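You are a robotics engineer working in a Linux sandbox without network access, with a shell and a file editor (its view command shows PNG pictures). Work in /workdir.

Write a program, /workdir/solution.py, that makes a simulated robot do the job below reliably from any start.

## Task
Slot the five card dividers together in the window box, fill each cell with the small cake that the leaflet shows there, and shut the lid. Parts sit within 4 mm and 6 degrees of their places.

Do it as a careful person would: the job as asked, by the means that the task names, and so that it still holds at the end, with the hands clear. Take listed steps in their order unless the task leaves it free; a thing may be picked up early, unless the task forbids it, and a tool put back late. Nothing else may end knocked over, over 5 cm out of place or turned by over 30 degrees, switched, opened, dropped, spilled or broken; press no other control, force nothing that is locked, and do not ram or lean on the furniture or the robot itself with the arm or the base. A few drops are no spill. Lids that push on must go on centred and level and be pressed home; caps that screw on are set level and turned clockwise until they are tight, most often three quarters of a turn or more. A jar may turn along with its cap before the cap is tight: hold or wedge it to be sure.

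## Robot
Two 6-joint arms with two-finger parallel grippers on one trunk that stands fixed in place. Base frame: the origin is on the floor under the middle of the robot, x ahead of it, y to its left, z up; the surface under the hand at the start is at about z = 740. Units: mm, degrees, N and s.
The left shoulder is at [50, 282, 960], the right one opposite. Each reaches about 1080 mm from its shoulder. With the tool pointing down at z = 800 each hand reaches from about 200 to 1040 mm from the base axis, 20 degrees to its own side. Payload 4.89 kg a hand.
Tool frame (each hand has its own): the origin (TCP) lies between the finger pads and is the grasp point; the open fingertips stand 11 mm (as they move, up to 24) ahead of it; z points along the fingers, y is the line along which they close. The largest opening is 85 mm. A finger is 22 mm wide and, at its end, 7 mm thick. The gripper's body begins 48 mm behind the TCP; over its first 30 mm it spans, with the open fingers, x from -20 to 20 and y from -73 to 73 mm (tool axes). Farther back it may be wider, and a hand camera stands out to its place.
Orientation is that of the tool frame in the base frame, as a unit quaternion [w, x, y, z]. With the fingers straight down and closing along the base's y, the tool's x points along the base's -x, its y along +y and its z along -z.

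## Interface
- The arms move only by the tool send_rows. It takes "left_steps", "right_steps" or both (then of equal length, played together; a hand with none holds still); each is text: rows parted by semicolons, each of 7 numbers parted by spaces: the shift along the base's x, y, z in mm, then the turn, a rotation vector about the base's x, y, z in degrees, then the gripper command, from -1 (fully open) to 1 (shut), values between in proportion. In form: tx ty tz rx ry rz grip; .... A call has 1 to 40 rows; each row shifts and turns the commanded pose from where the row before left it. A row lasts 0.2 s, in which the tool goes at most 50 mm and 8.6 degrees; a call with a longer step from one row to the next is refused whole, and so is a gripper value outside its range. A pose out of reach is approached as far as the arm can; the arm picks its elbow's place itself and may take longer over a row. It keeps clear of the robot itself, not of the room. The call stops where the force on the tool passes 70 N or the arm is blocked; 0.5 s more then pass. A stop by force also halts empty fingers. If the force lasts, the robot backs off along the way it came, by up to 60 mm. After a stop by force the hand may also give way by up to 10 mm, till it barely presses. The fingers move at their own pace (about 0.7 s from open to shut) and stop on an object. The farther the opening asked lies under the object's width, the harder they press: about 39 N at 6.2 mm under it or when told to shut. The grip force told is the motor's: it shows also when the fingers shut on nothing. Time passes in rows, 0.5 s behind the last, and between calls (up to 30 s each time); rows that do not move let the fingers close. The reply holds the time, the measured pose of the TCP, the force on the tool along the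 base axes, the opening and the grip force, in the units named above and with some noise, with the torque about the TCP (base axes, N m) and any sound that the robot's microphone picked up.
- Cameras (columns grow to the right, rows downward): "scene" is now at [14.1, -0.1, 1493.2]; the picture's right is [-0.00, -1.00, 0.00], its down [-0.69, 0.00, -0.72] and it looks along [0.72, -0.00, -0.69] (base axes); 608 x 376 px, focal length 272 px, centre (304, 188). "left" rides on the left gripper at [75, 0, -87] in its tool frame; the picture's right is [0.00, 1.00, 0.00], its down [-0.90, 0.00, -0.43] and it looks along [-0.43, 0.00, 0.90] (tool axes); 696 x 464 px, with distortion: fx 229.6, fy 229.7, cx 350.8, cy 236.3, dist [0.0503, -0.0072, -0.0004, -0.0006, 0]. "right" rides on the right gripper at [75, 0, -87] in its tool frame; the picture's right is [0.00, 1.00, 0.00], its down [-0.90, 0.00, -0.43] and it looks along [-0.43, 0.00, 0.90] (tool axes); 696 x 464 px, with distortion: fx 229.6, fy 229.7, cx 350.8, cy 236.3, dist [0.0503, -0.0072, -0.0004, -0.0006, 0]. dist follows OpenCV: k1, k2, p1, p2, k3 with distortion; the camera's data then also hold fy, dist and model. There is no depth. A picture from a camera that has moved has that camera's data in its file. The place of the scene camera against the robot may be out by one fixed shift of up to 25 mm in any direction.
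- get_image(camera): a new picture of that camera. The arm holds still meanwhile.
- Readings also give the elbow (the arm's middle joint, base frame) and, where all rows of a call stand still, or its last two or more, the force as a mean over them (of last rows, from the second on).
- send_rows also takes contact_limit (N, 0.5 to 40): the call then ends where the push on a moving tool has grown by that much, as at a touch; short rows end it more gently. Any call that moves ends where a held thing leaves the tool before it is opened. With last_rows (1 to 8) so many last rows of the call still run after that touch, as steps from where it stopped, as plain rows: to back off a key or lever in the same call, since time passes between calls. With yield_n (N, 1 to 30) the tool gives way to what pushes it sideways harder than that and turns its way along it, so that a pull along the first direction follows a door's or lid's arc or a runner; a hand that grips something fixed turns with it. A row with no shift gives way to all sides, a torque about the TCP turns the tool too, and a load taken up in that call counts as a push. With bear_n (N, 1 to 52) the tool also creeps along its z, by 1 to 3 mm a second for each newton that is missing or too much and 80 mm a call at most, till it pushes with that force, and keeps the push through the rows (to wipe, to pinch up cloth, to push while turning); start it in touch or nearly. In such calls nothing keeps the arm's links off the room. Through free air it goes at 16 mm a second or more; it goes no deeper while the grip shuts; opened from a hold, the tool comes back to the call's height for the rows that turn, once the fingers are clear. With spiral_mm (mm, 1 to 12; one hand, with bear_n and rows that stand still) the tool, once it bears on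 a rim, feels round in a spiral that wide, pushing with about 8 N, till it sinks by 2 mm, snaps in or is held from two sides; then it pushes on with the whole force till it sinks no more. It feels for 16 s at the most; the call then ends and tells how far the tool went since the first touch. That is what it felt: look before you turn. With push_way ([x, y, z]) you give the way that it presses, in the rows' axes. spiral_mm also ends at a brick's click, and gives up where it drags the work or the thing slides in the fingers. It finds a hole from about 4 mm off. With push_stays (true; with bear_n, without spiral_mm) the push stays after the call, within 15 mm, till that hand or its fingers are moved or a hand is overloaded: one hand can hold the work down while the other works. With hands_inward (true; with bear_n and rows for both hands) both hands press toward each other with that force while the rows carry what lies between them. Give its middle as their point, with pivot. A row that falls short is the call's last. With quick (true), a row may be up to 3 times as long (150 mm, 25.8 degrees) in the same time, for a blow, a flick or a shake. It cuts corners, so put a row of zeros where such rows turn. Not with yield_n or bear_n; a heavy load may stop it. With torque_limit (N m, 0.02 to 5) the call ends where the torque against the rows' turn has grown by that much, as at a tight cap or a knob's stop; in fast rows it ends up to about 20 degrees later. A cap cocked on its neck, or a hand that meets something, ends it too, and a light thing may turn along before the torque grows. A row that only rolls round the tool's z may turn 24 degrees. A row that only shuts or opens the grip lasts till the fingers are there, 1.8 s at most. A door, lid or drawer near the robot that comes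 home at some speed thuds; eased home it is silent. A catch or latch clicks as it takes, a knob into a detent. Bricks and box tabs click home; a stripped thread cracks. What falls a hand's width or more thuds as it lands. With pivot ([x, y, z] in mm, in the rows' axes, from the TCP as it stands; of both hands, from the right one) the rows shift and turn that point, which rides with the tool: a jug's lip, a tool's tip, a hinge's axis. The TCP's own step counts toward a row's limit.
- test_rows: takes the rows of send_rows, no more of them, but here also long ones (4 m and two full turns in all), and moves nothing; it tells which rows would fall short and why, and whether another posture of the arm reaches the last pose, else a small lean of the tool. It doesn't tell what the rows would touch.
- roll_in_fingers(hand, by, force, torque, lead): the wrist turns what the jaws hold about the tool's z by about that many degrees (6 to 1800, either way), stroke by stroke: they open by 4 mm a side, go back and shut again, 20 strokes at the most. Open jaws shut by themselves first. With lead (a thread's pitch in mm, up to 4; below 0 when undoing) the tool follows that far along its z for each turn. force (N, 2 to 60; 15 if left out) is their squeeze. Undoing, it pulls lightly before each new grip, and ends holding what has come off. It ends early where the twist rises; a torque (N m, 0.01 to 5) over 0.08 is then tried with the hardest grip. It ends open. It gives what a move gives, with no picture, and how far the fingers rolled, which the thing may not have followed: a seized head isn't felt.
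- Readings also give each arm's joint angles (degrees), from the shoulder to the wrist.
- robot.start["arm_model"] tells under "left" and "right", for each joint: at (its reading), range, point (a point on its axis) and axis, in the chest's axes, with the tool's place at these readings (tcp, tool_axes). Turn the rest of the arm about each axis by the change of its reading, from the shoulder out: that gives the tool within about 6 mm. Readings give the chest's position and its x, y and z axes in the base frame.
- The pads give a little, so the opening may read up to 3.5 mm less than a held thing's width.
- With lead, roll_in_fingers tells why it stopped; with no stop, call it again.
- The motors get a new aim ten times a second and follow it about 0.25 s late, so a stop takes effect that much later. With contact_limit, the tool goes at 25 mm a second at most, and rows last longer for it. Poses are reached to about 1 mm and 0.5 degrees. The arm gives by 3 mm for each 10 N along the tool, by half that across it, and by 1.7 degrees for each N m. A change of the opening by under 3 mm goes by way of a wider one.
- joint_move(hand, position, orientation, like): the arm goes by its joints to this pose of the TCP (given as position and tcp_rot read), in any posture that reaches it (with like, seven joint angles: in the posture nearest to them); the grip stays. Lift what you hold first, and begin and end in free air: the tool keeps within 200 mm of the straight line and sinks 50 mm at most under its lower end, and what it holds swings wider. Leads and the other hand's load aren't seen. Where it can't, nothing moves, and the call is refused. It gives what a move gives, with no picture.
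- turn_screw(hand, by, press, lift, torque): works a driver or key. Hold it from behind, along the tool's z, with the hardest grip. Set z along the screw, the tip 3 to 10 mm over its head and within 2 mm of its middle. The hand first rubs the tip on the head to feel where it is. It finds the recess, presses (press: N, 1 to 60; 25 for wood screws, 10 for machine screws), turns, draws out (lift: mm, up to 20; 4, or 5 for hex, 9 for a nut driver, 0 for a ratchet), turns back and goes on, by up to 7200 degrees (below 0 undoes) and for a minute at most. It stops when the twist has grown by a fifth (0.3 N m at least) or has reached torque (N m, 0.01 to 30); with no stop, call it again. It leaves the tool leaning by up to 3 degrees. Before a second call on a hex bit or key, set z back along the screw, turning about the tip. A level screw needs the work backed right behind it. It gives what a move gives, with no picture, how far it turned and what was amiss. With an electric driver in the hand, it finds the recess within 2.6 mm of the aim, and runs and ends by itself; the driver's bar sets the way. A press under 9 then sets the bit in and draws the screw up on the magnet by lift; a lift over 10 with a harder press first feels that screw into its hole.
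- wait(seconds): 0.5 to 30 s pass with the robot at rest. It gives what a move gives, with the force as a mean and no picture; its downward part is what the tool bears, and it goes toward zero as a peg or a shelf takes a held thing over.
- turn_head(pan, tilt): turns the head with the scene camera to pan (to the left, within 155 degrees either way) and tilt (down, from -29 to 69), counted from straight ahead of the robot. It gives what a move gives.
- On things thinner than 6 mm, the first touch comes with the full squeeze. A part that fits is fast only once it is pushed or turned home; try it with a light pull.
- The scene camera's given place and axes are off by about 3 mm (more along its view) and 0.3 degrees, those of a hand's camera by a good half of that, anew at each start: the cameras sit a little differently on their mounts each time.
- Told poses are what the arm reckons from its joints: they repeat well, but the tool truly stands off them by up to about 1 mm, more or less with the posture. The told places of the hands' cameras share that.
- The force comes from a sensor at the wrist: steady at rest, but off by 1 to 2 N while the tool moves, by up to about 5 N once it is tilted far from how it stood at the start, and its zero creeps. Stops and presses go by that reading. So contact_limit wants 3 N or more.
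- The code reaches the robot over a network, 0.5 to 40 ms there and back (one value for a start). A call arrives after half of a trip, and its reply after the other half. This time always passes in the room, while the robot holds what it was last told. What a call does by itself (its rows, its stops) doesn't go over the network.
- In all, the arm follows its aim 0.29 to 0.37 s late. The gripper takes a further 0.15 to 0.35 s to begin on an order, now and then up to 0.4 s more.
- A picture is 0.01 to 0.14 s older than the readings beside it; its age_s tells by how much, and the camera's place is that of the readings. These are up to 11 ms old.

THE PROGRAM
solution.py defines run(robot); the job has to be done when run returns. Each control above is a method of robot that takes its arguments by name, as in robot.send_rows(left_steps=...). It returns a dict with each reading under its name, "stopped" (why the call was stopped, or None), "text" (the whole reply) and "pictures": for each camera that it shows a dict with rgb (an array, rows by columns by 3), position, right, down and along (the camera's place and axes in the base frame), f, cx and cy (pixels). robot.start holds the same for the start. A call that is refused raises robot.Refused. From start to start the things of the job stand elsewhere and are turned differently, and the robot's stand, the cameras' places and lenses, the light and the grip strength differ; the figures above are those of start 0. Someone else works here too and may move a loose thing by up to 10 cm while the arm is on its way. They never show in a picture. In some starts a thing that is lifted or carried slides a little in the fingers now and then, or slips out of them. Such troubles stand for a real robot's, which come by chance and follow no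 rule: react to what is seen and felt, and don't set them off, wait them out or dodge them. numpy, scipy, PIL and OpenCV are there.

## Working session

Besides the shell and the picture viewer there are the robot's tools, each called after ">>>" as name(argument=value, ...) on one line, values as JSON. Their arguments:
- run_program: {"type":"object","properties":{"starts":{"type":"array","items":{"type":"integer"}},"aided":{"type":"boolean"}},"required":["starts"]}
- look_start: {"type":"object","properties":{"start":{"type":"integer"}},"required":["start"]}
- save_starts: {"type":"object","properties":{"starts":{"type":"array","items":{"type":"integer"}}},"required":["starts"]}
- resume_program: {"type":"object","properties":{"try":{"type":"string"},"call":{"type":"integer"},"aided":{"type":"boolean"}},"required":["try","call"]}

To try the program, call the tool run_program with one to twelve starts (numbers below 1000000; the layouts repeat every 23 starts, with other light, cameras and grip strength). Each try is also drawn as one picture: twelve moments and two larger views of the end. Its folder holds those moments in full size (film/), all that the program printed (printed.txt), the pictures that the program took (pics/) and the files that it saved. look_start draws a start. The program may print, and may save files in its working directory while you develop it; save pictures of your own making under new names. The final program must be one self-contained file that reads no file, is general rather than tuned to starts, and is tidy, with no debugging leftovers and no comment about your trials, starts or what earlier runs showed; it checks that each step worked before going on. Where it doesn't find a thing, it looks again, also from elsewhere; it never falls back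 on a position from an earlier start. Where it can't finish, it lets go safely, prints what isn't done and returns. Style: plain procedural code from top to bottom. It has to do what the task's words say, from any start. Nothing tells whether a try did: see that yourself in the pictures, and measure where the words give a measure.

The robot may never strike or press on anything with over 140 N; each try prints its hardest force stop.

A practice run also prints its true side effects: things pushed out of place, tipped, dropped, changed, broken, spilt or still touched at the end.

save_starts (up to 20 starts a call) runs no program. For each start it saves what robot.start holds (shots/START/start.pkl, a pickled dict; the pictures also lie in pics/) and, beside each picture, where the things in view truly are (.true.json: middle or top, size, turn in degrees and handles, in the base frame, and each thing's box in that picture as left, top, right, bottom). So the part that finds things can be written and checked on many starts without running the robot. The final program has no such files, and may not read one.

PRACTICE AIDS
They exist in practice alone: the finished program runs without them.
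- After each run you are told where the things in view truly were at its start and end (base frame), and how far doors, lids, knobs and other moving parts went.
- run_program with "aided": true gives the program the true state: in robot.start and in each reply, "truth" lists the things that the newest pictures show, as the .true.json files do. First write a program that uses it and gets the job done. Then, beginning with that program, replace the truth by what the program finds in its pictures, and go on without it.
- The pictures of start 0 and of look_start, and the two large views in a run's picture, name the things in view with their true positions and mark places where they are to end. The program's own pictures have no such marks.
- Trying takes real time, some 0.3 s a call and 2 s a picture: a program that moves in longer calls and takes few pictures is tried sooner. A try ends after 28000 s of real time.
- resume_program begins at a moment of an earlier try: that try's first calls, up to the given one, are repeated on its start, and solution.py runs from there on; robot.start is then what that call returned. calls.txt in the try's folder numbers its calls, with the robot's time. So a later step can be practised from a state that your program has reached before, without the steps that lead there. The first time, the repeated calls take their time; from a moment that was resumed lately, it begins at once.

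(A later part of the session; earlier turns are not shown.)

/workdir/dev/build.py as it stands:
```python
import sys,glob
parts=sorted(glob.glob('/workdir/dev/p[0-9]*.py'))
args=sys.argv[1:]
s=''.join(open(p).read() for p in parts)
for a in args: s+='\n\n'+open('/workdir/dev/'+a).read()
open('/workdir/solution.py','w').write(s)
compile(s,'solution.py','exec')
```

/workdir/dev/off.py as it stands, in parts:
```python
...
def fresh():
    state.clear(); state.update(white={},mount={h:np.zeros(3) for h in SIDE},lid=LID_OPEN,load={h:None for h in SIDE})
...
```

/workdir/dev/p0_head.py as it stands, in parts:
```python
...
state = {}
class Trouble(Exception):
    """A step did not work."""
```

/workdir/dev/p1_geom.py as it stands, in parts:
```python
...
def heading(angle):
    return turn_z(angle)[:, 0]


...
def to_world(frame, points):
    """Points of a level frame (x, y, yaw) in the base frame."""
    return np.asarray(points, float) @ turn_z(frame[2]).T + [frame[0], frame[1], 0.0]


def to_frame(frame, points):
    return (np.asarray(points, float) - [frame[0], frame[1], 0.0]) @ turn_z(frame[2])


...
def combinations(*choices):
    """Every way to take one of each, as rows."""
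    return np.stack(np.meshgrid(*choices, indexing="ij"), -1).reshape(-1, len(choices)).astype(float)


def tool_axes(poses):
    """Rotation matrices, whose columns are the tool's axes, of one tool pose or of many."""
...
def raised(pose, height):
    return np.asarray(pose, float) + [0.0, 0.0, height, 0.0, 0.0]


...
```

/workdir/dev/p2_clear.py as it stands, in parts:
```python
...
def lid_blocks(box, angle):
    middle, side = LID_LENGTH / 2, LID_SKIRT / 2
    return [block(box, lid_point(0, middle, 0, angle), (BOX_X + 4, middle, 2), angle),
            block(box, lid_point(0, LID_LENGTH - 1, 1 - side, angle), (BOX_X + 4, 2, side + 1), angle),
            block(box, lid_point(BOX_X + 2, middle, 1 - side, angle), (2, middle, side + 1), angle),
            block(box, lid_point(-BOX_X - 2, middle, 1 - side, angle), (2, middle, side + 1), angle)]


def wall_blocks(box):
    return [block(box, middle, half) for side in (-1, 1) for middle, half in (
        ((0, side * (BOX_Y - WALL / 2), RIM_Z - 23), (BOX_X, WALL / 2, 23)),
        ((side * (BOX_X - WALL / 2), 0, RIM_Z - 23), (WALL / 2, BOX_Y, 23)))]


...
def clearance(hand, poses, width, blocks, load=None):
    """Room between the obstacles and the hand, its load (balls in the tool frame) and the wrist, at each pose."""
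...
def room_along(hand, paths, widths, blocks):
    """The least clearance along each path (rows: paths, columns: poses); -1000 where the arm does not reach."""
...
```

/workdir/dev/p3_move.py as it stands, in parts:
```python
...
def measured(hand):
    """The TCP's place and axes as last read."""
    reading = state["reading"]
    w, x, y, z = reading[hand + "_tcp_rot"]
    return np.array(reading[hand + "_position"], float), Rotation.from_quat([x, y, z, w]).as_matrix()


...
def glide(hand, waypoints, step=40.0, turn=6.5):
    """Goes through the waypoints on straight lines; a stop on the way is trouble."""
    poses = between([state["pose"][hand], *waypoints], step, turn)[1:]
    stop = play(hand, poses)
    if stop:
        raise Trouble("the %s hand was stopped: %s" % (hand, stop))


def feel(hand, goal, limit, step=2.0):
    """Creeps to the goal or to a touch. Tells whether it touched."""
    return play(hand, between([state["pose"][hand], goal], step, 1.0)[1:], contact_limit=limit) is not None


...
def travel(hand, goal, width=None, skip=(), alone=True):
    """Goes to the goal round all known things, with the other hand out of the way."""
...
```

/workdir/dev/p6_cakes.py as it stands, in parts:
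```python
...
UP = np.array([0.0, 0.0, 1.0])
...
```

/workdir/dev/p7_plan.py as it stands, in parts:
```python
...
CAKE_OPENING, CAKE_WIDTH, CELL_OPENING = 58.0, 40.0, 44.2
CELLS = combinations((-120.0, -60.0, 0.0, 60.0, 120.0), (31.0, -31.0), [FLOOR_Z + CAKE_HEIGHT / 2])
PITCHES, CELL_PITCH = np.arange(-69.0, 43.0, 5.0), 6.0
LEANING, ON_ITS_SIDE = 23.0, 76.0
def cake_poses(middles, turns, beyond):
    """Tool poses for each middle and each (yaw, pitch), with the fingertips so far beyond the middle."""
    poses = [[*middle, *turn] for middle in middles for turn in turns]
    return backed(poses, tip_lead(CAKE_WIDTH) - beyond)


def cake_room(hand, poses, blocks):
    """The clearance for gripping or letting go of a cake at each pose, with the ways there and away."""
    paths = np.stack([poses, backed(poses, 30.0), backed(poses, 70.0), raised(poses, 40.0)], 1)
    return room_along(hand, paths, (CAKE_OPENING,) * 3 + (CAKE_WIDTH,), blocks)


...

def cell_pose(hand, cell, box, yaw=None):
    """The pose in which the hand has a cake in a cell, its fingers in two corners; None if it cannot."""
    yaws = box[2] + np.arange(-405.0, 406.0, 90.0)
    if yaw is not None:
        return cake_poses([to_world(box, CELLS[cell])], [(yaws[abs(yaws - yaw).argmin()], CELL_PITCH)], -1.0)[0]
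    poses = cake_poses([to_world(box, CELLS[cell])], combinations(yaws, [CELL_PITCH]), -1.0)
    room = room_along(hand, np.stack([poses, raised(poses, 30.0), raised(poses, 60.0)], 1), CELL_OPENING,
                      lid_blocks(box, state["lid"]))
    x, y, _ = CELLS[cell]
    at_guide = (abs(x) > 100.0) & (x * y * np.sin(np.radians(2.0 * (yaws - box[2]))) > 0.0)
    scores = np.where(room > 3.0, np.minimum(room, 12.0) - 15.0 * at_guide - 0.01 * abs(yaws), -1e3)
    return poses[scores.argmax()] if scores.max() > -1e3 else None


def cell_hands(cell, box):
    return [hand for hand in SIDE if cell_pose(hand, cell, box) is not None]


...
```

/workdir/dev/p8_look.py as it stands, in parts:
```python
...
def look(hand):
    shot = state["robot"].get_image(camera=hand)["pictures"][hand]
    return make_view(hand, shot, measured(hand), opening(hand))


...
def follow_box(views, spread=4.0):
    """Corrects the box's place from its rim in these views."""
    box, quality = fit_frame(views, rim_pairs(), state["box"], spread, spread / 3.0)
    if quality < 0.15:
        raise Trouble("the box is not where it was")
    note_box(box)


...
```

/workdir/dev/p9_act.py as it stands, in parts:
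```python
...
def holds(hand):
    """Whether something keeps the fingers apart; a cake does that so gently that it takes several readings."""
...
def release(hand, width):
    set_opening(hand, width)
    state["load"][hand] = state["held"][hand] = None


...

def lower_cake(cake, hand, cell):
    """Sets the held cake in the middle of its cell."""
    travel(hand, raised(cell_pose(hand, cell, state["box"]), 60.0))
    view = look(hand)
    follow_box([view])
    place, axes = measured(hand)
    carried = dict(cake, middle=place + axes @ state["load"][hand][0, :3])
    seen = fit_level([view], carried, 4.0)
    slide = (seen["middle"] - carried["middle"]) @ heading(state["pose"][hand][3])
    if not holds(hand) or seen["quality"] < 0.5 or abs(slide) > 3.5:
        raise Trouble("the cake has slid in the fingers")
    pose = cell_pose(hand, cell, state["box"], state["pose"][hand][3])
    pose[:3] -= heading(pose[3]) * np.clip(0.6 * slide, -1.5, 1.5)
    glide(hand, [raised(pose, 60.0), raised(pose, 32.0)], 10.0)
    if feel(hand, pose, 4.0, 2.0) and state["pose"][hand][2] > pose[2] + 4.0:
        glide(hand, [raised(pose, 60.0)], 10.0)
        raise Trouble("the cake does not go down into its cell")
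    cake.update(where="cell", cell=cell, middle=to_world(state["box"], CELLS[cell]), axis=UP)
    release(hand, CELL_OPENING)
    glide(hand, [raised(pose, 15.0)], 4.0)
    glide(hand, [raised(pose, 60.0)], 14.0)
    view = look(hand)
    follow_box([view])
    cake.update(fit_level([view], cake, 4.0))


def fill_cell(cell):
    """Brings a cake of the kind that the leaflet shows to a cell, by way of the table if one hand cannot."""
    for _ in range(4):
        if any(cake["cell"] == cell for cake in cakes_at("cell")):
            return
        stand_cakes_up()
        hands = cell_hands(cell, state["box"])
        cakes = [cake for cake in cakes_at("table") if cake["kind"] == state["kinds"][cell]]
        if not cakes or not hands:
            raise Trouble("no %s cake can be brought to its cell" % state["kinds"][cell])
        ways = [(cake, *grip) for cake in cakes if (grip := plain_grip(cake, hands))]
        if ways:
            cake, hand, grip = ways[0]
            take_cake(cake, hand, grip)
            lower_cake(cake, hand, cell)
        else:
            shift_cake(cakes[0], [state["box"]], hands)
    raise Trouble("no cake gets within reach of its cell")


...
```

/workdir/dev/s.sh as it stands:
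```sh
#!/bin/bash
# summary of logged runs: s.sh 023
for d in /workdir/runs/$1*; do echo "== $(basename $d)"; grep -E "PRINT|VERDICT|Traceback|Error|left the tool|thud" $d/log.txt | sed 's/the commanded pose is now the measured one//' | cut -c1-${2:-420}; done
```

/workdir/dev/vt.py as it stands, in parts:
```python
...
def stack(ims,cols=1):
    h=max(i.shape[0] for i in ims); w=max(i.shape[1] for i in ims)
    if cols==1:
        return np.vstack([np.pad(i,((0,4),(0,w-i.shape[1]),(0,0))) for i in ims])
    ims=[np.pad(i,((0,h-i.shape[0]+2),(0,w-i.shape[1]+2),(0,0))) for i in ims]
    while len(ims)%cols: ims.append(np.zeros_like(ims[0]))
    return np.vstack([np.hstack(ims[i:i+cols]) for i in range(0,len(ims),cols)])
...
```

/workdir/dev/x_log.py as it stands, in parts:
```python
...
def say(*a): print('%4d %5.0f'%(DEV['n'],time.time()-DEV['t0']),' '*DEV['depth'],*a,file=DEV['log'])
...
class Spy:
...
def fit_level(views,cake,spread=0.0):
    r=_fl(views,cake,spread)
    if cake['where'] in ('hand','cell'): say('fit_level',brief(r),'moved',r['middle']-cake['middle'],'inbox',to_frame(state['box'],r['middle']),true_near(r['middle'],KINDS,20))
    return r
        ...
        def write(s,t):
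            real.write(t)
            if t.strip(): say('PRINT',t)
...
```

```bash
cd /workdir
python3 - <<'EOF'
def sub(path,a,b,n=1):
    s=open(path).read(); assert s.count(a)>=1,(path,a); open(path,'w').write(s.replace(a,b) if n==0 else s.replace(a,b,n))
s=open('dev/p7_plan.py').read()
a=s.index('def cell_pose'); b=s.index('def cell_hands')
s=s[:a]+'''def over_cell(cell, box, yaws):
    """Tool poses that hold a cake in a cell with the fingertips just clear of the cards' tops."""
    return cake_poses([to_world(box, CELLS[cell]) + UP * CELL_LIFT], combinations(yaws, [CELL_PITCH]), -1.0)


def cell_pose(hand, cell, box):
    """The pose in which the hand lets a cake down into a cell, its fingers clear of the walls; None if it cannot."""
    turns = np.arange(-405.0, 406.0, 15.0)
    poses, (x, y, _) = over_cell(cell, box, box[2] + turns), CELLS[cell]
    room = room_along(hand, np.stack([poses, raised(poses, 25.0), raised(poses, 50.0)], 1), CELL_OPENING,
                      lid_blocks(box, state["lid"]))
    walls = clearance(hand, poses, CELL_OPENING, wall_blocks(box))
    in_corner = (abs(x) > 100.0) & (x * y * np.sin(np.radians(2.0 * turns)) < 0.0)
    scores = np.minimum(room, 8.0) + 3.0 * np.minimum(walls, 5.0) - 15.0 * in_corner - 0.01 * abs(poses[:, 3])
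    scores[(room < 3.0) | (walls < -1.0)] = -1e3
    return poses[scores.argmax()] if scores.max() > -1e3 else None


'''+s[b:]
s=s.replace('PITCHES, CELL_PITCH = np.arange(-69.0, 43.0, 5.0), 6.0','PITCHES, CELL_PITCH, CELL_LIFT = np.arange(-69.0, 43.0, 5.0), 6.0, 11.0')
open('dev/p7_plan.py','w').write(s)
EOF
cat > /tmp/t.py <<'EOF'
exec(open('/workdir/dev/off.py').read())
fresh(); box=np.array([780,0,-90.]); state['box']=box
for cell in (0,1,2,3,8,9):
    turns=np.arange(0,360,15.); P=over_cell(cell,box,box[2]+turns)
    print(cell,CELLS[cell],np.round(clearance('left',P,CELL_OPENING,wall_blocks(box)),1))
    print('   lid',np.round(clearance('left',P,CELL_OPENING,lid_blocks(box,127))))
    p=cell_pose('left',cell,box); print('   ',p, None if p is None else to_frame(box,p[:3]+25*tool_axes(p)[:,1])-CELLS[cell])
EOF
python3 /tmp/t.py; git log 2>/dev/null | head -1; cat dev/e_plan.py
```

```text
0 [-120.    31.   773.5] [-4.1 -3.4 -0.9  1.4 -2.2 -4.1 -4.1 -3.4 -0.9  3.3 -0.9 -3.4 -4.1 -4.1 -2.2  1.4 -0.9 -3.4 -4.1 -4.1 -2.2  1.4 -2.2 -4.1]
   lid [ -2.  -3.  -6.  -4.   2.   6.  11.  15.  10.   5.   1.  -1.  -2.  -2.  -1. -13. -23. -25. -22. -25. -20.   2.  -0.  -2.]
    [809.28 118.28 807.63  45.     6.  ] [-15.96 -19.4   34.13]
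1 [-120.   -31.   773.5] [-4.1 -4.1 -2.2  1.4 -2.2 -4.1 -4.1 -3.4 -0.9  1.4 -2.2 -4.1 -4.1 -3.4 -0.9  3.3 -0.9 -3.4 -4.1 -4.1 -2.2  1.4 -0.9 -3.4]
   lid [39. 39. 41. 45. 52. 61. 71. 77. 69. 62. 57. 52. 45. 41. 39. 37. 26. 20. 11.  7.  9. 27. 49. 43.]
    [750.72 118.28 807.63 135.     6.  ] [ 19.4  -15.96  34.13]
2 [-60.   31.  773.5] [-4.1 -3.4 -0.9  3.3  7.7 13.  19.3 13.   7.7  3.3 -0.9 -3.4 -4.1 -4.1 -2.2  1.4  6.2 11.4 17.4 11.4  6.2  1.4 -2.2 -4.1]
   lid [ -2.  -1.   1.   5.  10.  15.  21.  15.  10.   5.   1.  -1.  -2.  -2.  -0. -13. -23. -25. -22. -25. -23. -13.  -9.  -2.]
    [808.57  60.   807.63   0.     6.  ] [-25.    -2.43  34.13]
3 [-60.  -31.  773.5] [-4.1 -4.1 -2.2  1.4  6.2 11.4 17.4 11.4  6.2  1.4 -2.2 -4.1 -4.1 -3.4 -0.9  3.3  7.7 13.  19.3 13.   7.7  3.3 -0.9 -3.4]
   lid [52. 53. 57. 62. 69. 77. 83. 77. 69. 62. 57. 53. 52. 50. 51. 37. 26. 20. 20. 20. 26. 29. 36. 50.]
    [746.57  60.   807.63   0.     6.  ] [-25.    -2.43  34.13]
8 [120.   31.  773.5] [-4.1 -3.4 -0.9  3.3 -0.9 -3.4 -4.1 -4.1 -2.2  1.4 -0.9 -3.4 -4.1 -4.1 -2.2  1.4 -2.2 -4.1 -4.1 -3.4 -0.9  1.4 -2.2 -4.1]
   lid [ -2.  -1.   1.   5.  10.  15.  11.   6.   2.  -4.  -6.  -3.  -2.  -2.  -0.   2. -20. -25. -22. -25. -23. -13.  -1.  -2.]
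    [ 809.28 -118.28  807.63  -45.      6.  ] [-19.4   15.96  34.13]
9 [120.  -31.  773.5] [-4.1 -4.1 -2.2  1.4 -0.9 -3.4 -4.1 -4.1 -2.2  1.4 -2.2 -4.1 -4.1 -3.4 -0.9  1.4 -2.2 -4.1 -4.1 -3.4 -0.9  3.3 -0.9 -3.4]
   lid [45. 52. 57. 62. 69. 77. 71. 61. 52. 45. 41. 39. 39. 43. 49. 27.  9.  7. 11. 20. 26. 37. 39. 41.]
    [ 750.72 -118.28  807.63 -135.      6.  ] [15.96 19.4  34.13]
exec(open('/workdir/dev/off.py').read())
import json
def layout(s):
    T={}
    for f in glob.glob(f'/workdir/shots/{s}/pics/*.true.json'):
        d=json.load(open(f)); d=d if isinstance(d,list) else d.get('things',d)
        for t in d: T[(t['name'],tuple(t['centre']))]=t
    T=list(T.values()); fresh(); state['box']=tbox(T)
    L=[t for t in T if t['name']=='long divider'][0]['centre']
    state['board']=np.array([L[0],L[1]+190,0.]); state['board_half']=np.array([159.,360.])
    state['cards']=[{'frame':np.array([L[0]-75*(k>0),L[1]-38*k,0.]),'length':SHORT_CARD if k else LONG_CARD,'slot':(0,*SLOTS)[k],'where':'rack'} for k in range(5)]
    state['cakes']=[]; rng=np.random.default_rng(s)
    for t in tcakes(T):
        az=90 if 10<t['tilt']<40 else rng.uniform(0,360)
        state['cakes'].append({'kind':t['name'].split()[0],'middle':np.array(t['centre']),'where':'table','axis':leaned(t['tilt']*heading(az)[:2])})
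    state['kinds']=[k for k in KINDS for _ in (0,1)]
def do_shift(c,boxes,fetchers):
    r=plan_shift(c,boxes,fetchers)
    if r is None: print('   NO SHIFT',c['kind'],c['middle'],round(tilt_of(c))); return False
    h,g,d=r; A=tool_axes(d)@tool_axes(g).T; t0=tilt_of(c)
    c['middle']=d[:3]+A@(c['middle']-g[:3]); c['axis']=A@c['axis']
    if tilt_of(c)<15: c['axis']=UP
    log.append('%s%d>%d(%d,%d)'%(h[0],t0,tilt_of(c),g[4],d[4])); return True
for s in (map(int,sys.argv[1:]) if sys.argv[1:] else range(23)):
    layout(s); t0=time.time(); b0=state['box'].copy(); log=[]
    r=plan_box()
    if r is None: print(s,'NO BOX PLAN'); continue
    box,first=r; t1=time.time()
    for c in first: do_shift(c,np.linspace(b0,box,8),list(SIDE))
    dr=plan_drag(b0,box) if not np.allclose(b0,box) else 0
    state['box']=box; log.append('|')
    P=[plan_card(c,box) for c in state['cards']]
    for c in state['cards']: c['where']='box'
    for c in state['cakes']:
        for _ in range(4):
            if tilt_of(c)>10 and not do_shift(c,[box],list(SIDE)): break
    log.append('|')
    for cell,k in enumerate(state['kinds']):
        hs=cell_hands(cell,box); cs=[c for c in state['cakes'] if c['kind']==k and c['where']=='table']
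        ok=[c for c in cs if plain_grip(c,hs)]
        if not ok: 
            ok=[c for c in cs if do_shift(c,[box],hs)][:1] if len(cs)==1 else [cs[0] if do_shift(cs[0],[box],hs) else cs[1]]
        if ok: ok[0]['where']='box'
    print(s,b0.astype(int),'->',(box-b0).astype(int),'drag',dr and (dr[0][0],dr[2].astype(int).tolist()),'cards',[p and int(p[1][2]) for p in P],*log,'%.0f+%.0fs'%(t1-t0,time.time()-t1),flush=True)
```

```bash
cd /workdir && python3 - <<'EOF'
def sub(path,a,b,n=1):
    s=open(path).read(); assert s.count(a)>=1,(path,a); open(path,'w').write(s.replace(a,b) if n==0 else s.replace(a,b,n))
sub('dev/p7_plan.py','''    turns = np.arange(-405.0, 406.0, 15.0)
    poses, (x, y, _) = over_cell(cell, box, box[2] + turns), CELLS[cell]
''','''    poses = over_cell(cell, box, box[2] + np.arange(-405.0, 406.0, 15.0))
''')
sub('dev/p7_plan.py','''    in_corner = (abs(x) > 100.0) & (x * y * np.sin(np.radians(2.0 * turns)) < 0.0)
    scores = np.minimum(room, 8.0) + 3.0 * np.minimum(walls, 5.0) - 15.0 * in_corner - 0.01 * abs(poses[:, 3])
''','''    scores = np.minimum(room, 8.0) + 3.0 * np.minimum(walls, 7.0) - 0.01 * abs(poses[:, 3])
''')
sub('dev/p7_plan.py','(walls < -1.0)','(walls < 0.0)')
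s=open('dev/p9_act.py').read()
a=s.index('def lower_cake'); b=s.index('def fill_cell')
s=s[:a]+'''def lower_cake(cake, hand, cell):
    """Sets the held cake in the middle of its cell."""
    pose = cell_pose(hand, cell, state["box"])
    turn = pose[3] - state["box"][2]
    travel(hand, raised(pose, 50.0))
    view = look(hand)
    follow_box([view])
    place, axes = measured(hand)
    carried = dict(cake, middle=place + axes @ state["load"][hand][0, :3])
    seen = fit_level([view], carried, 4.0)
    slide = (seen["middle"] - carried["middle"]) @ heading(pose[3])
    if not holds(hand) or seen["quality"] < 0.5 or abs(slide) > 3.5:
        raise Trouble("the cake has slid in the fingers")
    pose = over_cell(cell, state["box"], [state["box"][2] + turn])[0]
    pose[:3] -= heading(pose[3]) * np.clip(0.6 * slide, -1.5, 1.5)
    glide(hand, [raised(pose, 50.0), raised(pose, 20.0)], 10.0)
    if feel(hand, pose, 4.0, 2.0) and state["pose"][hand][2] > pose[2] + 4.0:
        glide(hand, [raised(pose, 50.0)], 10.0)
        raise Trouble("the cake does not go down into its cell")
    cake.update(where="cell", cell=cell, middle=to_world(state["box"], CELLS[cell]), axis=UP)
    release(hand, CELL_OPENING)
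    glide(hand, [raised(pose, 10.0)], 4.0)
    glide(hand, [raised(pose, 50.0)], 14.0)
    view = look(hand)
    follow_box([view])
    cake.update(fit_level([view], cake, 4.0))


'''+s[b:]
open('dev/p9_act.py','w').write(s)
sub('dev/x_log.py','''        return r
for n in (''','''        h=state['held'][camera]
        if h is not None:
            place,axes=measured(camera); mid=place+axes@state['load'][camera][:,:3].mean(0)
            T=[t for t in T if np.linalg.norm(t['centre']-mid)<25]
            if T: say('INHAND',T[0]['name'],(T[0]['centre']-mid)@axes,'tilt',T[0]['tilt'])
        return r
for n in (''')
EOF
python3 dev/e_plan.py 2>&1 | cut -c1-200; python3 dev/build.py x_log.py
```

```text
0 [835  80  94] -> [-135   92   20] drag ('l', [0, -180, 0]) cards [0, 0, 0, 0, -8] l0>0(36,36) l0>0(41,41) | l179>76(36,-67) r76>0(-44,32) | l0>0(-9,-9) 1+1s
1 [795  72   1] -> [-51 -32  10] drag ('l', [0, -180, 0]) cards [0, 0, 0, 0, 0] | r180>76(41,-63) l76>0(31,-45) | l0>0(-9,-9) l0>0(21,21) r0>0(-9,-9) 1+1s
2 [834 -54 164] -> [-69  53  90] drag ('l', [0, -180, 0]) cards [24, 0, 0, 0, 0] l0>0(-9,-9) | | r0>0(-9,-9) 2+1s
3 [840  -5 -93] -> [-36   0 -20] drag ('l', [0, 0, 0]) cards [16, 8, 0, 0, 0] | | 2+1s
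4 [866 -70 -90] -> [-122   15  -70] drag ('l', [0, 0, 0]) cards [-16, 0, 0, 0, 0] l0>0(-9,-9) r0>0(-9,-9) | | 2+2s
5 [893  76   1] -> [-94 -31 -80] drag ('l', [-55, 0, 0]) cards [0, 0, 0, 0, 0] l0>0(36,36) r0>0(-4,-4) | l137>137(-14,-14) l137>80(1,-55) l80>0(21,-47) l23>0(1,-22) | 1+2s
6 [ 917 -137  175] -> [-143  127  -40] drag ('r', [55, -180, 0]) cards [-24, 0, 0, 0, 0] l0>0(-9,-9) l0>0(-9,-9) | l180>75(36,-68) l75>0(16,-59) l180>75(41,-63) l75>0(16,-59) | r0>0(26,26) 2+2s
7 [912 142   4] -> [-133  -47  -70] drag ('l', [-55, 0, 0]) cards [0, 0, 0, 0, 0] l0>0(-9,-9) l0>0(31,31) l0>0(-9,-9) l0>0(-9,-9) | l180>180(-19,-19) r180>76(41,-63) r76>0(31,-45) | 1+4s
8 [889  68  89] -> [-160  -23   10] drag ('l', [55, -180, 30]) cards [0, 0, 0, 0, 0] l0>0(11,11) | l180>76(36,-68) l76>0(21,-55) | 2+1s
9 [866 -20 -90] -> [-47  15 -20] drag ('l', [0, 0, 0]) cards [0, 8, 0, 0, 0] l0>0(-9,-9) | | 2+1s
10 [862 -63 -90] -> [-75  74  20] drag ('l', [0, 0, 0]) cards [0, 0, 0, 0, 0] l0>0(-9,-9) | l180>76(41,-63) l76>0(-44,32) r180>76(36,-68) r76>0(31,-45) | 2+2s
11 [900 110 -94] -> [-154  -51  -80] drag ('l', [0, 0, 0]) cards [0, 0, 0, 0, 0] l0>0(-9,-9) l0>0(-9,-9) | | l0>0(21,21) 2+2s
12 [866 130 -90] -> [-107    0   20] drag ('l', [0, 0, 0]) cards [0, 0, 0, 0, 0] l0>0(-9,-9) l0>0(-9,-9) l0>0(-9,-9) | l76>0(31,-45) | l0>0(-19,-19) 2+2s
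13 [912  29  69] -> [-168   46 -100] drag ('r', [-110, 0, 15]) cards [0, 0, 0, 0, 0] l0>0(6,6) | | r0>0(-14,-14) 1+1s
14 [934  29 128] -> [-190  121   20] drag ('l', [110, -180, 0]) cards [0, 0, 0, 0, 0] l0>0(-9,-9) | l75>0(-44,31) | l0>0(26,26) l0>0(26,26) 2+2s
15 [822  27 157] -> [-78  63 -20] drag ('l', [0, -180, 0]) cards [-16, 0, 0, 0, 0] | l21>0(1,-20) l180>75(36,-68) l75>0(21,-54) l137>137(-34,-34) l137>75(21,-40) l75>0(31,-44) | 1+1s
16 [866 -20 -90] -> [-32   0  20] drag ('l', [0, 0, 0]) cards [0, 0, 0, 0, 0] | l180>76(41,-63) l76>0(-44,32) | 2+1s
17 [ 879 -112   27] -> [-75  72  80] drag ('r', [0, -180, 0]) cards [-24, -8, 0, 0, 0] | l75>0(11,-64) l179>76(36,-67) l76>0(-44,32) | l0>0(-9,-9) l0>0(-9,-9) l0>0(16,16) 1+1s
18 [894  96 148] -> [-146   15   30] drag ('l', [55, -180, 0]) cards [0, 0, 0, 0, 0] l0>0(1,1) l0>0(-4,-4) | l23>0(1,-22) | l0>0(21,21) r0>0(-4,-4) 2+2s
19 [839 100  -4] -> [-95  -5   0] drag ('l', [-55, -180, 0]) cards [0, 0, 0, 0, 8] | | r0>0(-9,-9) r0>0(-14,-14) 1+1s
20 [ 826  -68 -130] -> [-52  43  20] drag ('l', [0, 0, 0]) cards [8, 0, 0, 0, 0] | l180>76(41,-63) l76>0(-39,37) l180>76(41,-63) l76>0(31,-45) l23>0(-19,4) | 2+2s
21 [899 -49  84] -> [-140  -51  -50] drag ('r', [-110, -180, -15]) cards [0, 0, 0, 0, 0] l0>0(11,11) l0>0(-9,-9) | | l0>0(26,26) 2+2s
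22 [ 928 -168  180] -> [-139  113   70] drag ('r', [55, -180, 0]) cards [24, 0, 0, 0, 0] r0>0(-9,-9) l0>0(-9,-9) r0>0(-9,-9) | | l0>0(-9,-9) 2+2s
```

>>> run_program(starts=[97,107,100,112], aided=true)

```text
start 97: the program ran to its end; ended at 787 s after 462 calls; force stops 0; side effects: none; picture: runs/026_start97/film.png
truly, at the start (base frame, mm): window box middle [893.0, 76.0, 775.0], turned 1.0 degrees; long divider middle [888.0, -160.0, 766.0], turned 0.0 degrees; short divider middle [813.0, -198.0, 766.0], turned 0.0 degrees; short divider middle [813.0, -236.0, 766.0], turned 0.0 degrees; short divider middle [813.0, -274.0, 766.0], turned 0.0 degrees; short divider middle [813.0, -312.0, 766.0], turned 0.0 degrees; steamed cake middle [754.0, 331.0, 771.0], turned -13.0 degrees; steamed cake middle [928.0, 423.0, 759.0], turned -84.0 degrees; sesame ball middle [923.0, -402.0, 759.0], turned 110.0 degrees; sesame ball middle [1014.0, 470.0, 761.0], turned 63.0 degrees; coconut cake middle [734.0, 410.0, 764.0], turned -108.0 degrees; coconut cake middle [806.0, -361.0, 759.0], turned -118.0 degrees; chocolate cake middle [808.0, 210.0, 771.0], turned 67.0 degrees; chocolate cake middle [961.0, 316.0, 771.0], turned 24.0 degrees; yam cake middle [912.0, -297.0, 771.0], turned -178.0 degrees; yam cake middle [862.0, -35.0, 771.0], turned 109.0 degrees
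truly, at the end (base frame, mm): window box middle [793.0, 46.0, 775.0], turned -78.0 degrees; long divider middle [793.0, 45.0, 769.0], turned -78.0 degrees; short divider middle [775.0, 133.0, 769.0], turned 11.0 degrees; short divider middle [786.0, 74.0, 769.0], turned 12.0 degrees; short divider middle [798.0, 16.0, 769.0], turned 12.0 degrees; short divider middle [811.0, -44.0, 769.0], turned 12.0 degrees; steamed cake middle [739.0, 157.0, 774.0], turned 135.0 degrees; steamed cake middle [799.0, 169.0, 774.0], turned -13.0 degrees; sesame ball middle [811.0, 110.0, 774.0], turned 107.0 degrees; sesame ball middle [750.0, 98.0, 774.0], turned -25.0 degrees; coconut cake middle [823.0, 52.0, 774.0], turned -108.0 degrees; coconut cake middle [763.0, 39.0, 774.0], turned -60.0 degrees; chocolate cake middle [837.0, -7.0, 774.0], turned -155.0 degrees; chocolate cake middle [775.0, -20.0, 774.0], turned 22.0 degrees; yam cake middle [848.0, -67.0, 774.0], turned 149.0 degrees; yam cake middle [786.0, -78.0, 774.0], turned -16.0 degrees

start 107: the program ran to its end; ended at 1180 s after 698 calls; force stops 0; side effects: none; picture: runs/026_start107/film.png
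truly, at the start (base frame, mm): window box middle [822.0, 27.0, 775.0], turned 157.0 degrees; long divider middle [788.0, -160.0, 766.0], turned 0.0 degrees; short divider middle [713.0, -198.0, 766.0], turned 0.0 degrees; short divider middle [713.0, -236.0, 766.0], turned 0.0 degrees; short divider middle [713.0, -274.0, 766.0], turned 0.0 degrees; short divider middle [713.0, -312.0, 766.0], turned 0.0 degrees; steamed cake middle [895.0, 415.0, 759.0], turned -116.0 degrees; steamed cake middle [732.0, 411.0, 764.0], turned 170.0 degrees; sesame ball middle [920.0, -373.0, 759.0], turned 130.0 degrees; sesame ball middle [1016.0, 351.0, 759.0], turned -99.0 degrees; coconut cake middle [709.0, 341.0, 771.0], turned -4.0 degrees; coconut cake middle [712.0, -393.0, 759.0], turned -171.0 degrees; chocolate cake middle [1024.0, 281.0, 761.0], turned -114.0 degrees; chocolate cake middle [812.0, 414.0, 759.0], turned -24.0 degrees; yam cake middle [852.0, -262.0, 771.0], turned 161.0 degrees; yam cake middle [812.0, -383.0, 759.0], turned -44.0 degrees
truly, at the end (base frame, mm): window box middle [745.0, 76.0, 775.0], turned 138.0 degrees; long divider middle [746.0, 76.0, 769.0], turned -42.0 degrees; short divider middle [812.0, 15.0, 769.0], turned -132.0 degrees; short divider middle [768.0, 55.0, 769.0], turned 48.0 degrees; short divider middle [723.0, 95.0, 769.0], turned 47.0 degrees; short divider middle [679.0, 136.0, 769.0], turned 48.0 degrees; steamed cake middle [814.0, -26.0, 774.0], turned -143.0 degrees; steamed cake middle [853.0, 18.0, 774.0], turned 172.0 degrees; sesame ball middle [810.0, 58.0, 774.0], turned 0.0 degrees; sesame ball middle [767.0, 12.0, 774.0], turned -3.0 degrees; coconut cake middle [766.0, 100.0, 774.0], turned 13.0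 degrees; coconut cake middle [725.0, 54.0, 774.0], turned 89.0 degrees; chocolate cake middle [722.0, 138.0, 774.0], turned 89.0 degrees; chocolate cake middle [680.0, 94.0, 774.0], turned -49.0 degrees; yam cake middle [636.0, 133.0, 774.0], turned -15.0 degrees; yam cake middle [678.0, 180.0, 774.0], turned -5.0 degrees
Trouble: the right hand was stopped: stopped in row 19 (right hand): the held thing left the tool; the commanded pose is now the measured one
Trouble: the right hand was stopped: stopped in row 10 (right hand): the held thing left the tool; the commanded pose is now the measured one

start 100: the program ran to its end; ended at 813 s after 487 calls; force stops 0; side effects: none; picture: runs/026_start100/film.png
truly, at the start (base frame, mm): window box middle [889.0, 68.0, 775.0], turned 89.0 degrees; long divider middle [788.0, -160.0, 766.0], turned 0.0 degrees; short divider middle [713.0, -198.0, 766.0], turned 0.0 degrees; short divider middle [713.0, -236.0, 766.0], turned 0.0 degrees; short divider middle [713.0, -274.0, 766.0], turned 0.0 degrees; short divider middle [713.0, -312.0, 766.0], turned 0.0 degrees; steamed cake middle [656.0, 381.0, 771.0], turned -1.0 degrees; steamed cake middle [640.0, 232.0, 771.0], turned -166.0 degrees; sesame ball middle [903.0, -220.0, 771.0], turned -143.0 degrees; sesame ball middle [760.0, 370.0, 771.0], turned -116.0 degrees; coconut cake middle [692.0, 31.0, 771.0], turned 123.0 degrees; coconut cake middle [808.0, -362.0, 759.0], turned 22.0 degrees; chocolate cake middle [1019.0, 334.0, 759.0], turned -171.0 degrees; chocolate cake middle [850.0, 348.0, 771.0], turned 79.0 degrees; yam cake middle [730.0, -362.0, 759.0], turned 155.0 degrees; yam cake middle [974.0, -331.0, 759.0],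 turned -77.0 degrees
truly, at the end (base frame, mm): window box middle [731.0, 30.0, 775.0], turned 88.0 degrees; long divider middle [731.0, 29.0, 769.0], turned 88.0 degrees; short divider middle [728.0, -60.0, 769.0], turned -1.0 degrees; short divider middle [730.0, 0.0, 769.0], turned -2.0 degrees; short divider middle [732.0, 59.0, 769.0], turned -2.0 degrees; short divider middle [734.0, 119.0, 769.0], turned 178.0 degrees; steamed cake middle [695.0, -89.0, 774.0], turned -141.0 degrees; steamed cake middle [758.0, -91.0, 774.0], turned -151.0 degrees; sesame ball middle [760.0, -28.0, 774.0], turned -146.0 degrees; sesame ball middle [698.0, -28.0, 774.0], turned 92.0 degrees; coconut cake middle [702.0, 32.0, 774.0], turned -28.0 degrees; coconut cake middle [763.0, 27.0, 774.0], turned -26.0 degrees; chocolate cake middle [765.0, 89.0, 774.0], turned -147.0 degrees; chocolate cake middle [703.0, 91.0, 774.0], turned -134.0 degrees; yam cake middle [703.0, 151.0, 774.0], turned -118.0 degrees; yam cake middle [766.0, 148.0, 774.0], turned -36.0 degrees
Trouble: the cake has slid in the fingers
Trouble: the cake has slid in the fingers

start 112: the program ran to its end; ended at 381 s after 219 calls; force stops 0; side effects: none; picture: runs/026_start112/film.png
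truly, at the start (base frame, mm): window box middle [826.0, -68.0, 775.0], turned -130.0 degrees; long divider middle [788.0, -260.0, 766.0], turned 0.0 degrees; short divider middle [713.0, -298.0, 766.0], turned 0.0 degrees; short divider middle [713.0, -336.0, 766.0], turned 0.0 degrees; short divider middle [713.0, -374.0, 766.0], turned 0.0 degrees; short divider middle [713.0, -412.0, 766.0], turned 0.0 degrees; steamed cake middle [779.0, 365.0, 759.0], turned 84.0 degrees; steamed cake middle [679.0, 181.0, 771.0], turned -52.0 degrees; sesame ball middle [872.0, -475.0, 759.0], turned -19.0 degrees; sesame ball middle [712.0, 278.0, 771.0], turned 173.0 degrees; coconut cake middle [905.0, 356.0, 759.0], turned 171.0 degrees; coconut cake middle [673.0, -501.0, 759.0], turned -65.0 degrees; chocolate cake middle [911.0, 220.0, 771.0], turned 14.0 degrees; chocolate cake middle [637.0, 310.0, 764.0], turned 85.0 degrees; yam cake middle [787.0, -504.0, 759.0], turned 24.0 degrees; yam cake middle [985.0, -325.0, 759.0], turned -154.0 degrees
truly, at the end (base frame, mm): window box middle [767.0, -27.0, 775.0], turned -109.0 degrees; long divider middle [767.0, -25.0, 769.0], turned 71.0 degrees; short divider middle [796.0, 59.0, 769.0], turned -19.0 degrees; short divider middle [776.0, 3.0, 769.0], turned -20.0 degrees; short divider middle [756.0, -54.0, 769.0], turned -19.0 degrees; steamed cake middle [779.0, 365.0, 759.0], turned 84.0 degrees; steamed cake middle [679.0, 181.0, 771.0], turned -52.0 degrees; sesame ball middle [872.0, -475.0, 759.0], turned -19.0 degrees; sesame ball middle [712.0, 278.0, 771.0], turned 173.0 degrees; coconut cake middle [905.0, 356.0, 759.0], turned 171.0 degrees; coconut cake middle [673.0, -501.0, 759.0], turned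 -65.0 degrees; chocolate cake middle [911.0, 220.0, 771.0], turned 14.0 degrees; chocolate cake middle [637.0, 310.0, 764.0], turned 84.0 degrees; yam cake middle [787.0, -504.0, 759.0], turned 24.0 degrees; yam cake middle [985.0, -325.0, 759.0], turned -154.0 degrees; door middle [200.0, 636.0, 999.0], turned to -0.0 degrees (shut 0.0, open 100.0)
truly, parts that move: door lever turns from 0 (shut) to 40 (open) degrees: -0 at the start, -0 to 40 on the way, -0 at the end; window box lid turns from 0 (shut) to 125 (open) degrees: 125.7 at the start, 125.7 to 127.9 on the way, 127.9 at the end; door turns from 0 (shut) to 100 (open) degrees: 0 at the start, 0 to 0 on the way, -0 at the end
Trouble: the left hand was stopped: stopped in row 3 (left hand): the arm was blocked (forearm on something outside); the commanded pose is now the measured one
Trouble: the left hand was stopped: stopped in row 3 (left hand): the arm was blocked (forearm on something outside); the commanded pose is now the measured one
Trouble: the left hand was stopped: it fell short
Not done: the left hand was stopped: it fell short
```

```bash
cd /workdir
dev/s.sh 026 330; grep -v "fit_frame\|^            <" runs/026_start112/log.txt | sed 's/the commanded pose.*//' | cut -c1-230 | tail -32
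```

```text
== 026_start100
  37    55     rows left [686.9  31.  790.6] F [-0.3 -0.3  0.1] w 52.7 g 0.3 STOP stopped in row 1 (left hand): the held thing left the tool; 
 236   312  PRINT Trouble:
 236   312  PRINT the cake has slid in the fingers
 270   347     rows left [652.3 382.6 794.7] F [-0.1 -0.3  0.1] w 41.6 g 0.1 STOP stopped in row 1 (left hand): the held thing left the tool; 
 272   350     rows left [652.1 382.6 795.3] F [ 0.1 -0.4 -0.7] w 40.9 g 1.6 STOP stopped in row 1 (left hand): the held thing left the tool; 
 289   371     rows left [638.3 233.7 794.7] F [ 0.1 -0.4 -0.5] w 40.9 g 2.2 STOP stopped in row 1 (left hand): the held thing left the tool; 
 306   391     rows left [757.9 370.3 793.9] F [ 0.1 -0.9  0.1] w 41.2 g 0.8 STOP stopped in row 1 (left hand): the held thing left the tool; 
 394   505     rows left [870.1 256.4 794. ] F [ 0.1 -0.8  0.3] w 40.3 g 1.4 STOP stopped in row 1 (left hand): the held thing left the tool; 
 432   549  PRINT Trouble:
 432   549  PRINT the cake has slid in the fingers
 465   594     rows left [850.2  -9.3 793.7] F [-0.5 -0.6  0.9] w 40.3 g 0.7 STOP stopped in row 1 (left hand): the held thing left the tool; 
 486   639  VERDICT n=15 lo(-1.0,-0.0,0 y0 t0) sh(-0.0,-0.2,0 y1 t1) sh(-0.0,-0.1,0 y0 t3) sh(-1.0,0.0,0 y0 t0) sh(-0.9,0.1,0 y0 t0) ste(-0.2,0.8,0 t0) ste(0.0,-0.2,0 t0) ses(3.1,-0.0,0 t0) ses(0.9,-0.1,0 t0) coc(1.0,-1.9,0 t0) coc(-1.9,-1.1,0 t0) cho(0.2,-0.9,0 t0) cho(-0.0,-0.9,0 t0) yam(-0.1,1.2,0 t0) yam(-0.8,0.2,0 t0)
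== 026_start107
 180   245      rows left [1019.6  285.6  776.2] F [ 0.5  0.5 -0.3] w 42.9 g 4.0 STOP stopped in row 1 (left hand): the held thing left the tool; 
 181   247      rows left [1019.5  285.9  775.4] F [ 0.2  0.5 -0.5] w 42.3 g 4.7 STOP stopped in row 1 (left hand): the held thing left the tool; 
 207   279      rows left [847.  273.6 787.1] F [-1.4 -0.5  0.9] w 40.9 g 0.5 STOP stopped in row 1 (left hand): the held thing left the tool; 
 234   311      rows left [849.6 248.8 783.7] F [-1.2 -1.2  0.7] w 40.9 g 0.4 STOP stopped in row 1 (left hand): the held thing left the tool; 
 287   378      rows left [658.5 274.1 786.3] F [-1.3 -0.3  0.2] w 40.9 g 0.6 STOP stopped in row 1 (left hand): the held thing left the tool; 
 295   385      rows left [658.9 273.9 786.8] F [-1.2 -0.3  0.1] w 39.1 g 0.9 STOP stopped in row 1 (left hand): the held thing left the tool; 
 316   412     rows left [893.8 416.5 781.5] F [-0.5 -0.3 -0.2] w 40.9 g 0.2 STOP stopped in row 1 (left hand): the held thing left the tool; 
 354   456    rows right [809.  -89.8 968.8] F [ 0.2 -1.1 -0.9] w 40.0 g 0.0 STOP stopped in row 19 (right hand): the held thing left the tool;  heard: thud
 354   456  PRINT Trouble:
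 354   456  PRINT the right hand was stopped: stopped in row 19 (right hand): the held thing left the tool; 
 418   536      rows right [ 941.6 -442.9  774. ] F [ 0.9  1.  -0.4] w 40.3 g 1.0 STOP stopped in row 1 (right hand): the held thing left the tool; 
 491   634     rows left [705.4 341.5 793.8] F [-0.1 -0.5  0.9] w 40.9 g 0.8 STOP stopped in row 1 (left hand): the held thing left the tool; 
 508   654     rows left [810.5 415.4 781.4] F [-0.2  0.3  0. ] w 40.9 g 1.8 STOP stopped in row 1 (left hand): the held thing left the tool; 
 545   700    rows right [ 794.1 -341.7 1008.1] F [ 0.1 -1.2 -1.6] w 43.5 g 0.2 STOP stopped in row 10 (right hand): the held thing left the tool;  heard: thud
 545   700  PRINT Trouble:
 545   700  PRINT the right hand was stopped: stopped in row 10 (right hand): the held thing left the tool; 
 611   786      rows right [ 735.8 -520.5  771.6] F [1.3 1.  0.3] w 40.3 g 1.0 STOP stopped in row 1 (right hand): the held thing left the tool; 
 657   843     rows right [ 848.4 -262.3  794.7] F [-0.7 -0.1 -0.3] w 40.9 g 0.0 STOP stopped in row 1 (right hand): the held thing left the tool; 
 694   920   rows left [811.2 148.  815.3] F [-0.7  0.2  3.5] w 71.3 g 1.1  heard: thud
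 697   924  VERDICT n=15 lo(-0.7,-0.7,0 y0 t0) sh(-0.6,0.3,0 y0 t1) sh(-1.1,0.1,0 y0 t0) sh(-0.9,0.7,0 y-1 t0) sh(-0.8,-0.2,0 y0 t0) ste(0.4,-1.7,0 t0) ste(1.0,1.5,0 t0) ses(-0.3,0.7,0 t0) ses(0.7,1.7,0 t0) coc(0.5,-0.9,0 t0) coc(0.1,-1.3,0 t0) cho(-1.3,0.5,0 t1) cho(0.3,-0.7,0 t0) yam(-0.9,-0.1,0 t0) yam(-0.5,-1.1,0 t0)
== 026_start112
 150   203     rows left [637.  309.4 814. ] F [-0.4  0.4  0. ] w 58.5 g 0.0 STOP stopped in row 3 (left hand): the arm was blocked (forearm on something outside);  heard: thud
 150   203  PRINT Trouble:
 150   203  PRINT the left hand was stopped: stopped in row 3 (left hand): the arm was blocked (forearm on something outside); 
 183   247     rows left [637.3 309.  814.8] F [-0.4  0.2 -0.4] w 58.5 g 0.1 STOP stopped in row 3 (left hand): the arm was blocked (forearm on something outside);  heard: thud
 183   247  PRINT Trouble:
 183   247  PRINT the left hand was stopped: stopped in row 3 (left hand): the arm was blocked (forearm on something outside); 
 214   288  PRINT Trouble:
 214   288  PRINT the left hand was stopped: it fell short
 216   290   rows left [635.8 345.5 868.8] F [-0.9 -0.6 -0.4] w 58.5 g 0.1  heard: thud
 216   290  PRINT Not done:
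 216   290  PRINT the left hand was stopped: it fell short
 218   293  VERDICT n=15 lo(-1.9,-0.7,0 y0 t0) sh(-0.8,-1.1,0 y0 t4) sh(-1.3,-1.4,0 y-1 t4) sh(-0.9,-1.5,0 y0 t4) sh(-1.7,-0.9,0 y0 t0) !!ste(-253.9,-87.3,-14 t180) !!ste(-47.2,-120.8,-2 t0) !!ses(448.1,216.2,-14 t0) !!ses(-209.7,-121.8,-2 t0) !!coc(-407.1,-27.4,-14 t180) !!coc(478.4,37.0,-14 t0) !!cho(-340.7,23.2,-2 t0) !!cho(-
== 026_start97
 232   314      rows left [1011.2  466.3  775.9] F [0.7 0.9 1. ] w 54.0 g 0.8 STOP stopped in row 1 (left hand): the held thing left the tool; 
 261   349      rows left [751.9 250.8 787.6] F [1.3 1.2 1. ] w 40.4 g 1.6 STOP stopped in row 1 (left hand): the held thing left the tool; 
 283   381     rows left [926.4 422.9 781.3] F [0.3 0.8 0.4] w 40.8 g 0.7 STOP stopped in row 1 (left hand): the held thing left the tool; 
 303   402     rows left [751.7 331.1 793.9] F [0.5 0.5 1. ] w 40.8 g 0.2 STOP stopped in row 1 (left hand): the held thing left the tool; 
 422   551     rows right [ 908.1 -297.5  793.6] F [-0.6 -0.4  0. ] w 40.8 g 1.3 STOP stopped in row 1 (right hand): the held thing left the tool; 
 439   572     rows right [ 749.3 -447.9  782.5] F [-0.9 -0.3 -0.4] w 40.4 g 1.0 STOP stopped in row 1 (right hand): the held thing left the tool; 
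 458   618   rows left [677.9 124.4 815.2] F [0.4 1.2 4.1] w 70.8 g 1.5  heard: thud
 461   622  VERDICT n=15 lo(1.0,-0.2,0 y0 t0) sh(1.2,0.2,0 y-1 t0) sh(1.2,-1.1,0 y0 t2) sh(0.4,-1.2,0 y0 t1) sh(1.8,-0.8,0 y0 t0) ste(0.3,0.9,0 t0) ste(0.8,0.0,0 t0) ses(1.0,-0.3,0 t0) ses(0.3,-0.4,0 t0) coc(0.3,-0.4,0 t0) coc(0.7,0.2,0 t0) cho(0.9,1.2,0 t0) cho(0.9,-0.1,0 t0) yam(1.9,-0.3,0 t0) yam(-0.1,-1.2,0 t0)
 150   203  PRINT the left hand was stopped: stopped in row 3 (left hand): the arm was blocked (forearm on something outside); 
 150   203  free_hand left
 152   204  free_hand right
 153   205  look_round
 171   228   = note_cakes True 
 171   228  fill_cell 0
 171   228   shift_cake <chocolate [636.5 308.3 764.1] t23 q0.87 table> [[ 765.9  -27.5 -109.3]]
 178   240    = inspect None <chocolate [636.6 309.2 764.1] t23 q0.91 table>TRUE(choco [637. 310. 764.] yaw84 t23)
 178   240    = plan_shift [left, [636.6 315.8 783.3  90.  -19. ], [653.   87.6 791.2  90.    4. ]] 
 178   240    take_cake <chocolate [636.6 309.2 764.1] t23 q0.91 table> left [636.6 315.8 783.3  90.  -19. ]
 180   244     = follow_cake [0.2 0.  0.  0.  0. ] <chocolate [636.8 309.2 764.1] t23 q0.91 table>TRUE(choco [637. 310. 764.] yaw84 t23)
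 182   246     = follow_cake [-0.3  0.  -0.   0.   0. ] <chocolate [636.6 309.2 764.1] t23 q0.91 table>TRUE(choco [637. 310. 764.] yaw84 t23)
 183   247     rows left [637.3 309.  814.8] F [-0.4  0.2 -0.4] w 58.5 g 0.1 STOP stopped in row 3 (left hand): the arm was blocked (forearm on something outside); 
 183   247  PRINT Trouble:
 183   247  PRINT the left hand was stopped: stopped in row 3 (left hand): the arm was blocked (forearm on something outside); 
 183   247  free_hand left
 185   249  free_hand right
 186   249  look_round
 203   271   = note_cakes True 
 203   271  fill_cell 0
 203   271   shift_cake <chocolate [636.6 308.5 764.1] t23 q0.87 table> [[ 765.8  -27.6 -109.3]]
 210   283    = inspect None <chocolate [636.5 309.2 764.1] t23 q0.92 table>TRUE(choco [637. 310. 764.] yaw84 t23)
 210   283    = plan_shift [left, [636.5 315.8 783.3  90.  -19. ], [653.   87.6 791.2  90.    4. ]] 
 210   283    take_cake <chocolate [636.5 309.2 764.1] t23 q0.92 table> left [636.5 315.8 783.3  90.  -19. ]
 213   288     = follow_cake [-0.2 -0.  -0.   0.   0. ] <chocolate [636.2 309.2 764.1] t23 q0.92 table>TRUE(choco [637. 310. 764.] yaw84 t23)
 214   288  PRINT Trouble:
 214   288  PRINT the left hand was stopped: it fell short
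 214   288  free_hand left
 216   290   rows left [635.8 345.5 868.8] F [-0.9 -0.6 -0.4] w 58.5 g 0.1  heard: thud
 216   290  PRINT Not done:
 216   290  PRINT the left hand was stopped: it fell short
 218   293  VERDICT n=15 lo(-1.9,-0.7,0 y0 t0) sh(-0.8,-1.1,0 y0 t4) sh(-1.3,-1.4,0 y-1 t4) sh(-0.9,-1.5,0 y0 t4) sh(-1.7,-0.9,0 y0 t0) !!ste(-253.9,-87.3,-14 t180) !!ste(-47.2,-120.8,-2 t0) !!ses(448.1,216.2,-14 t0) !!ses(-209.7,
```

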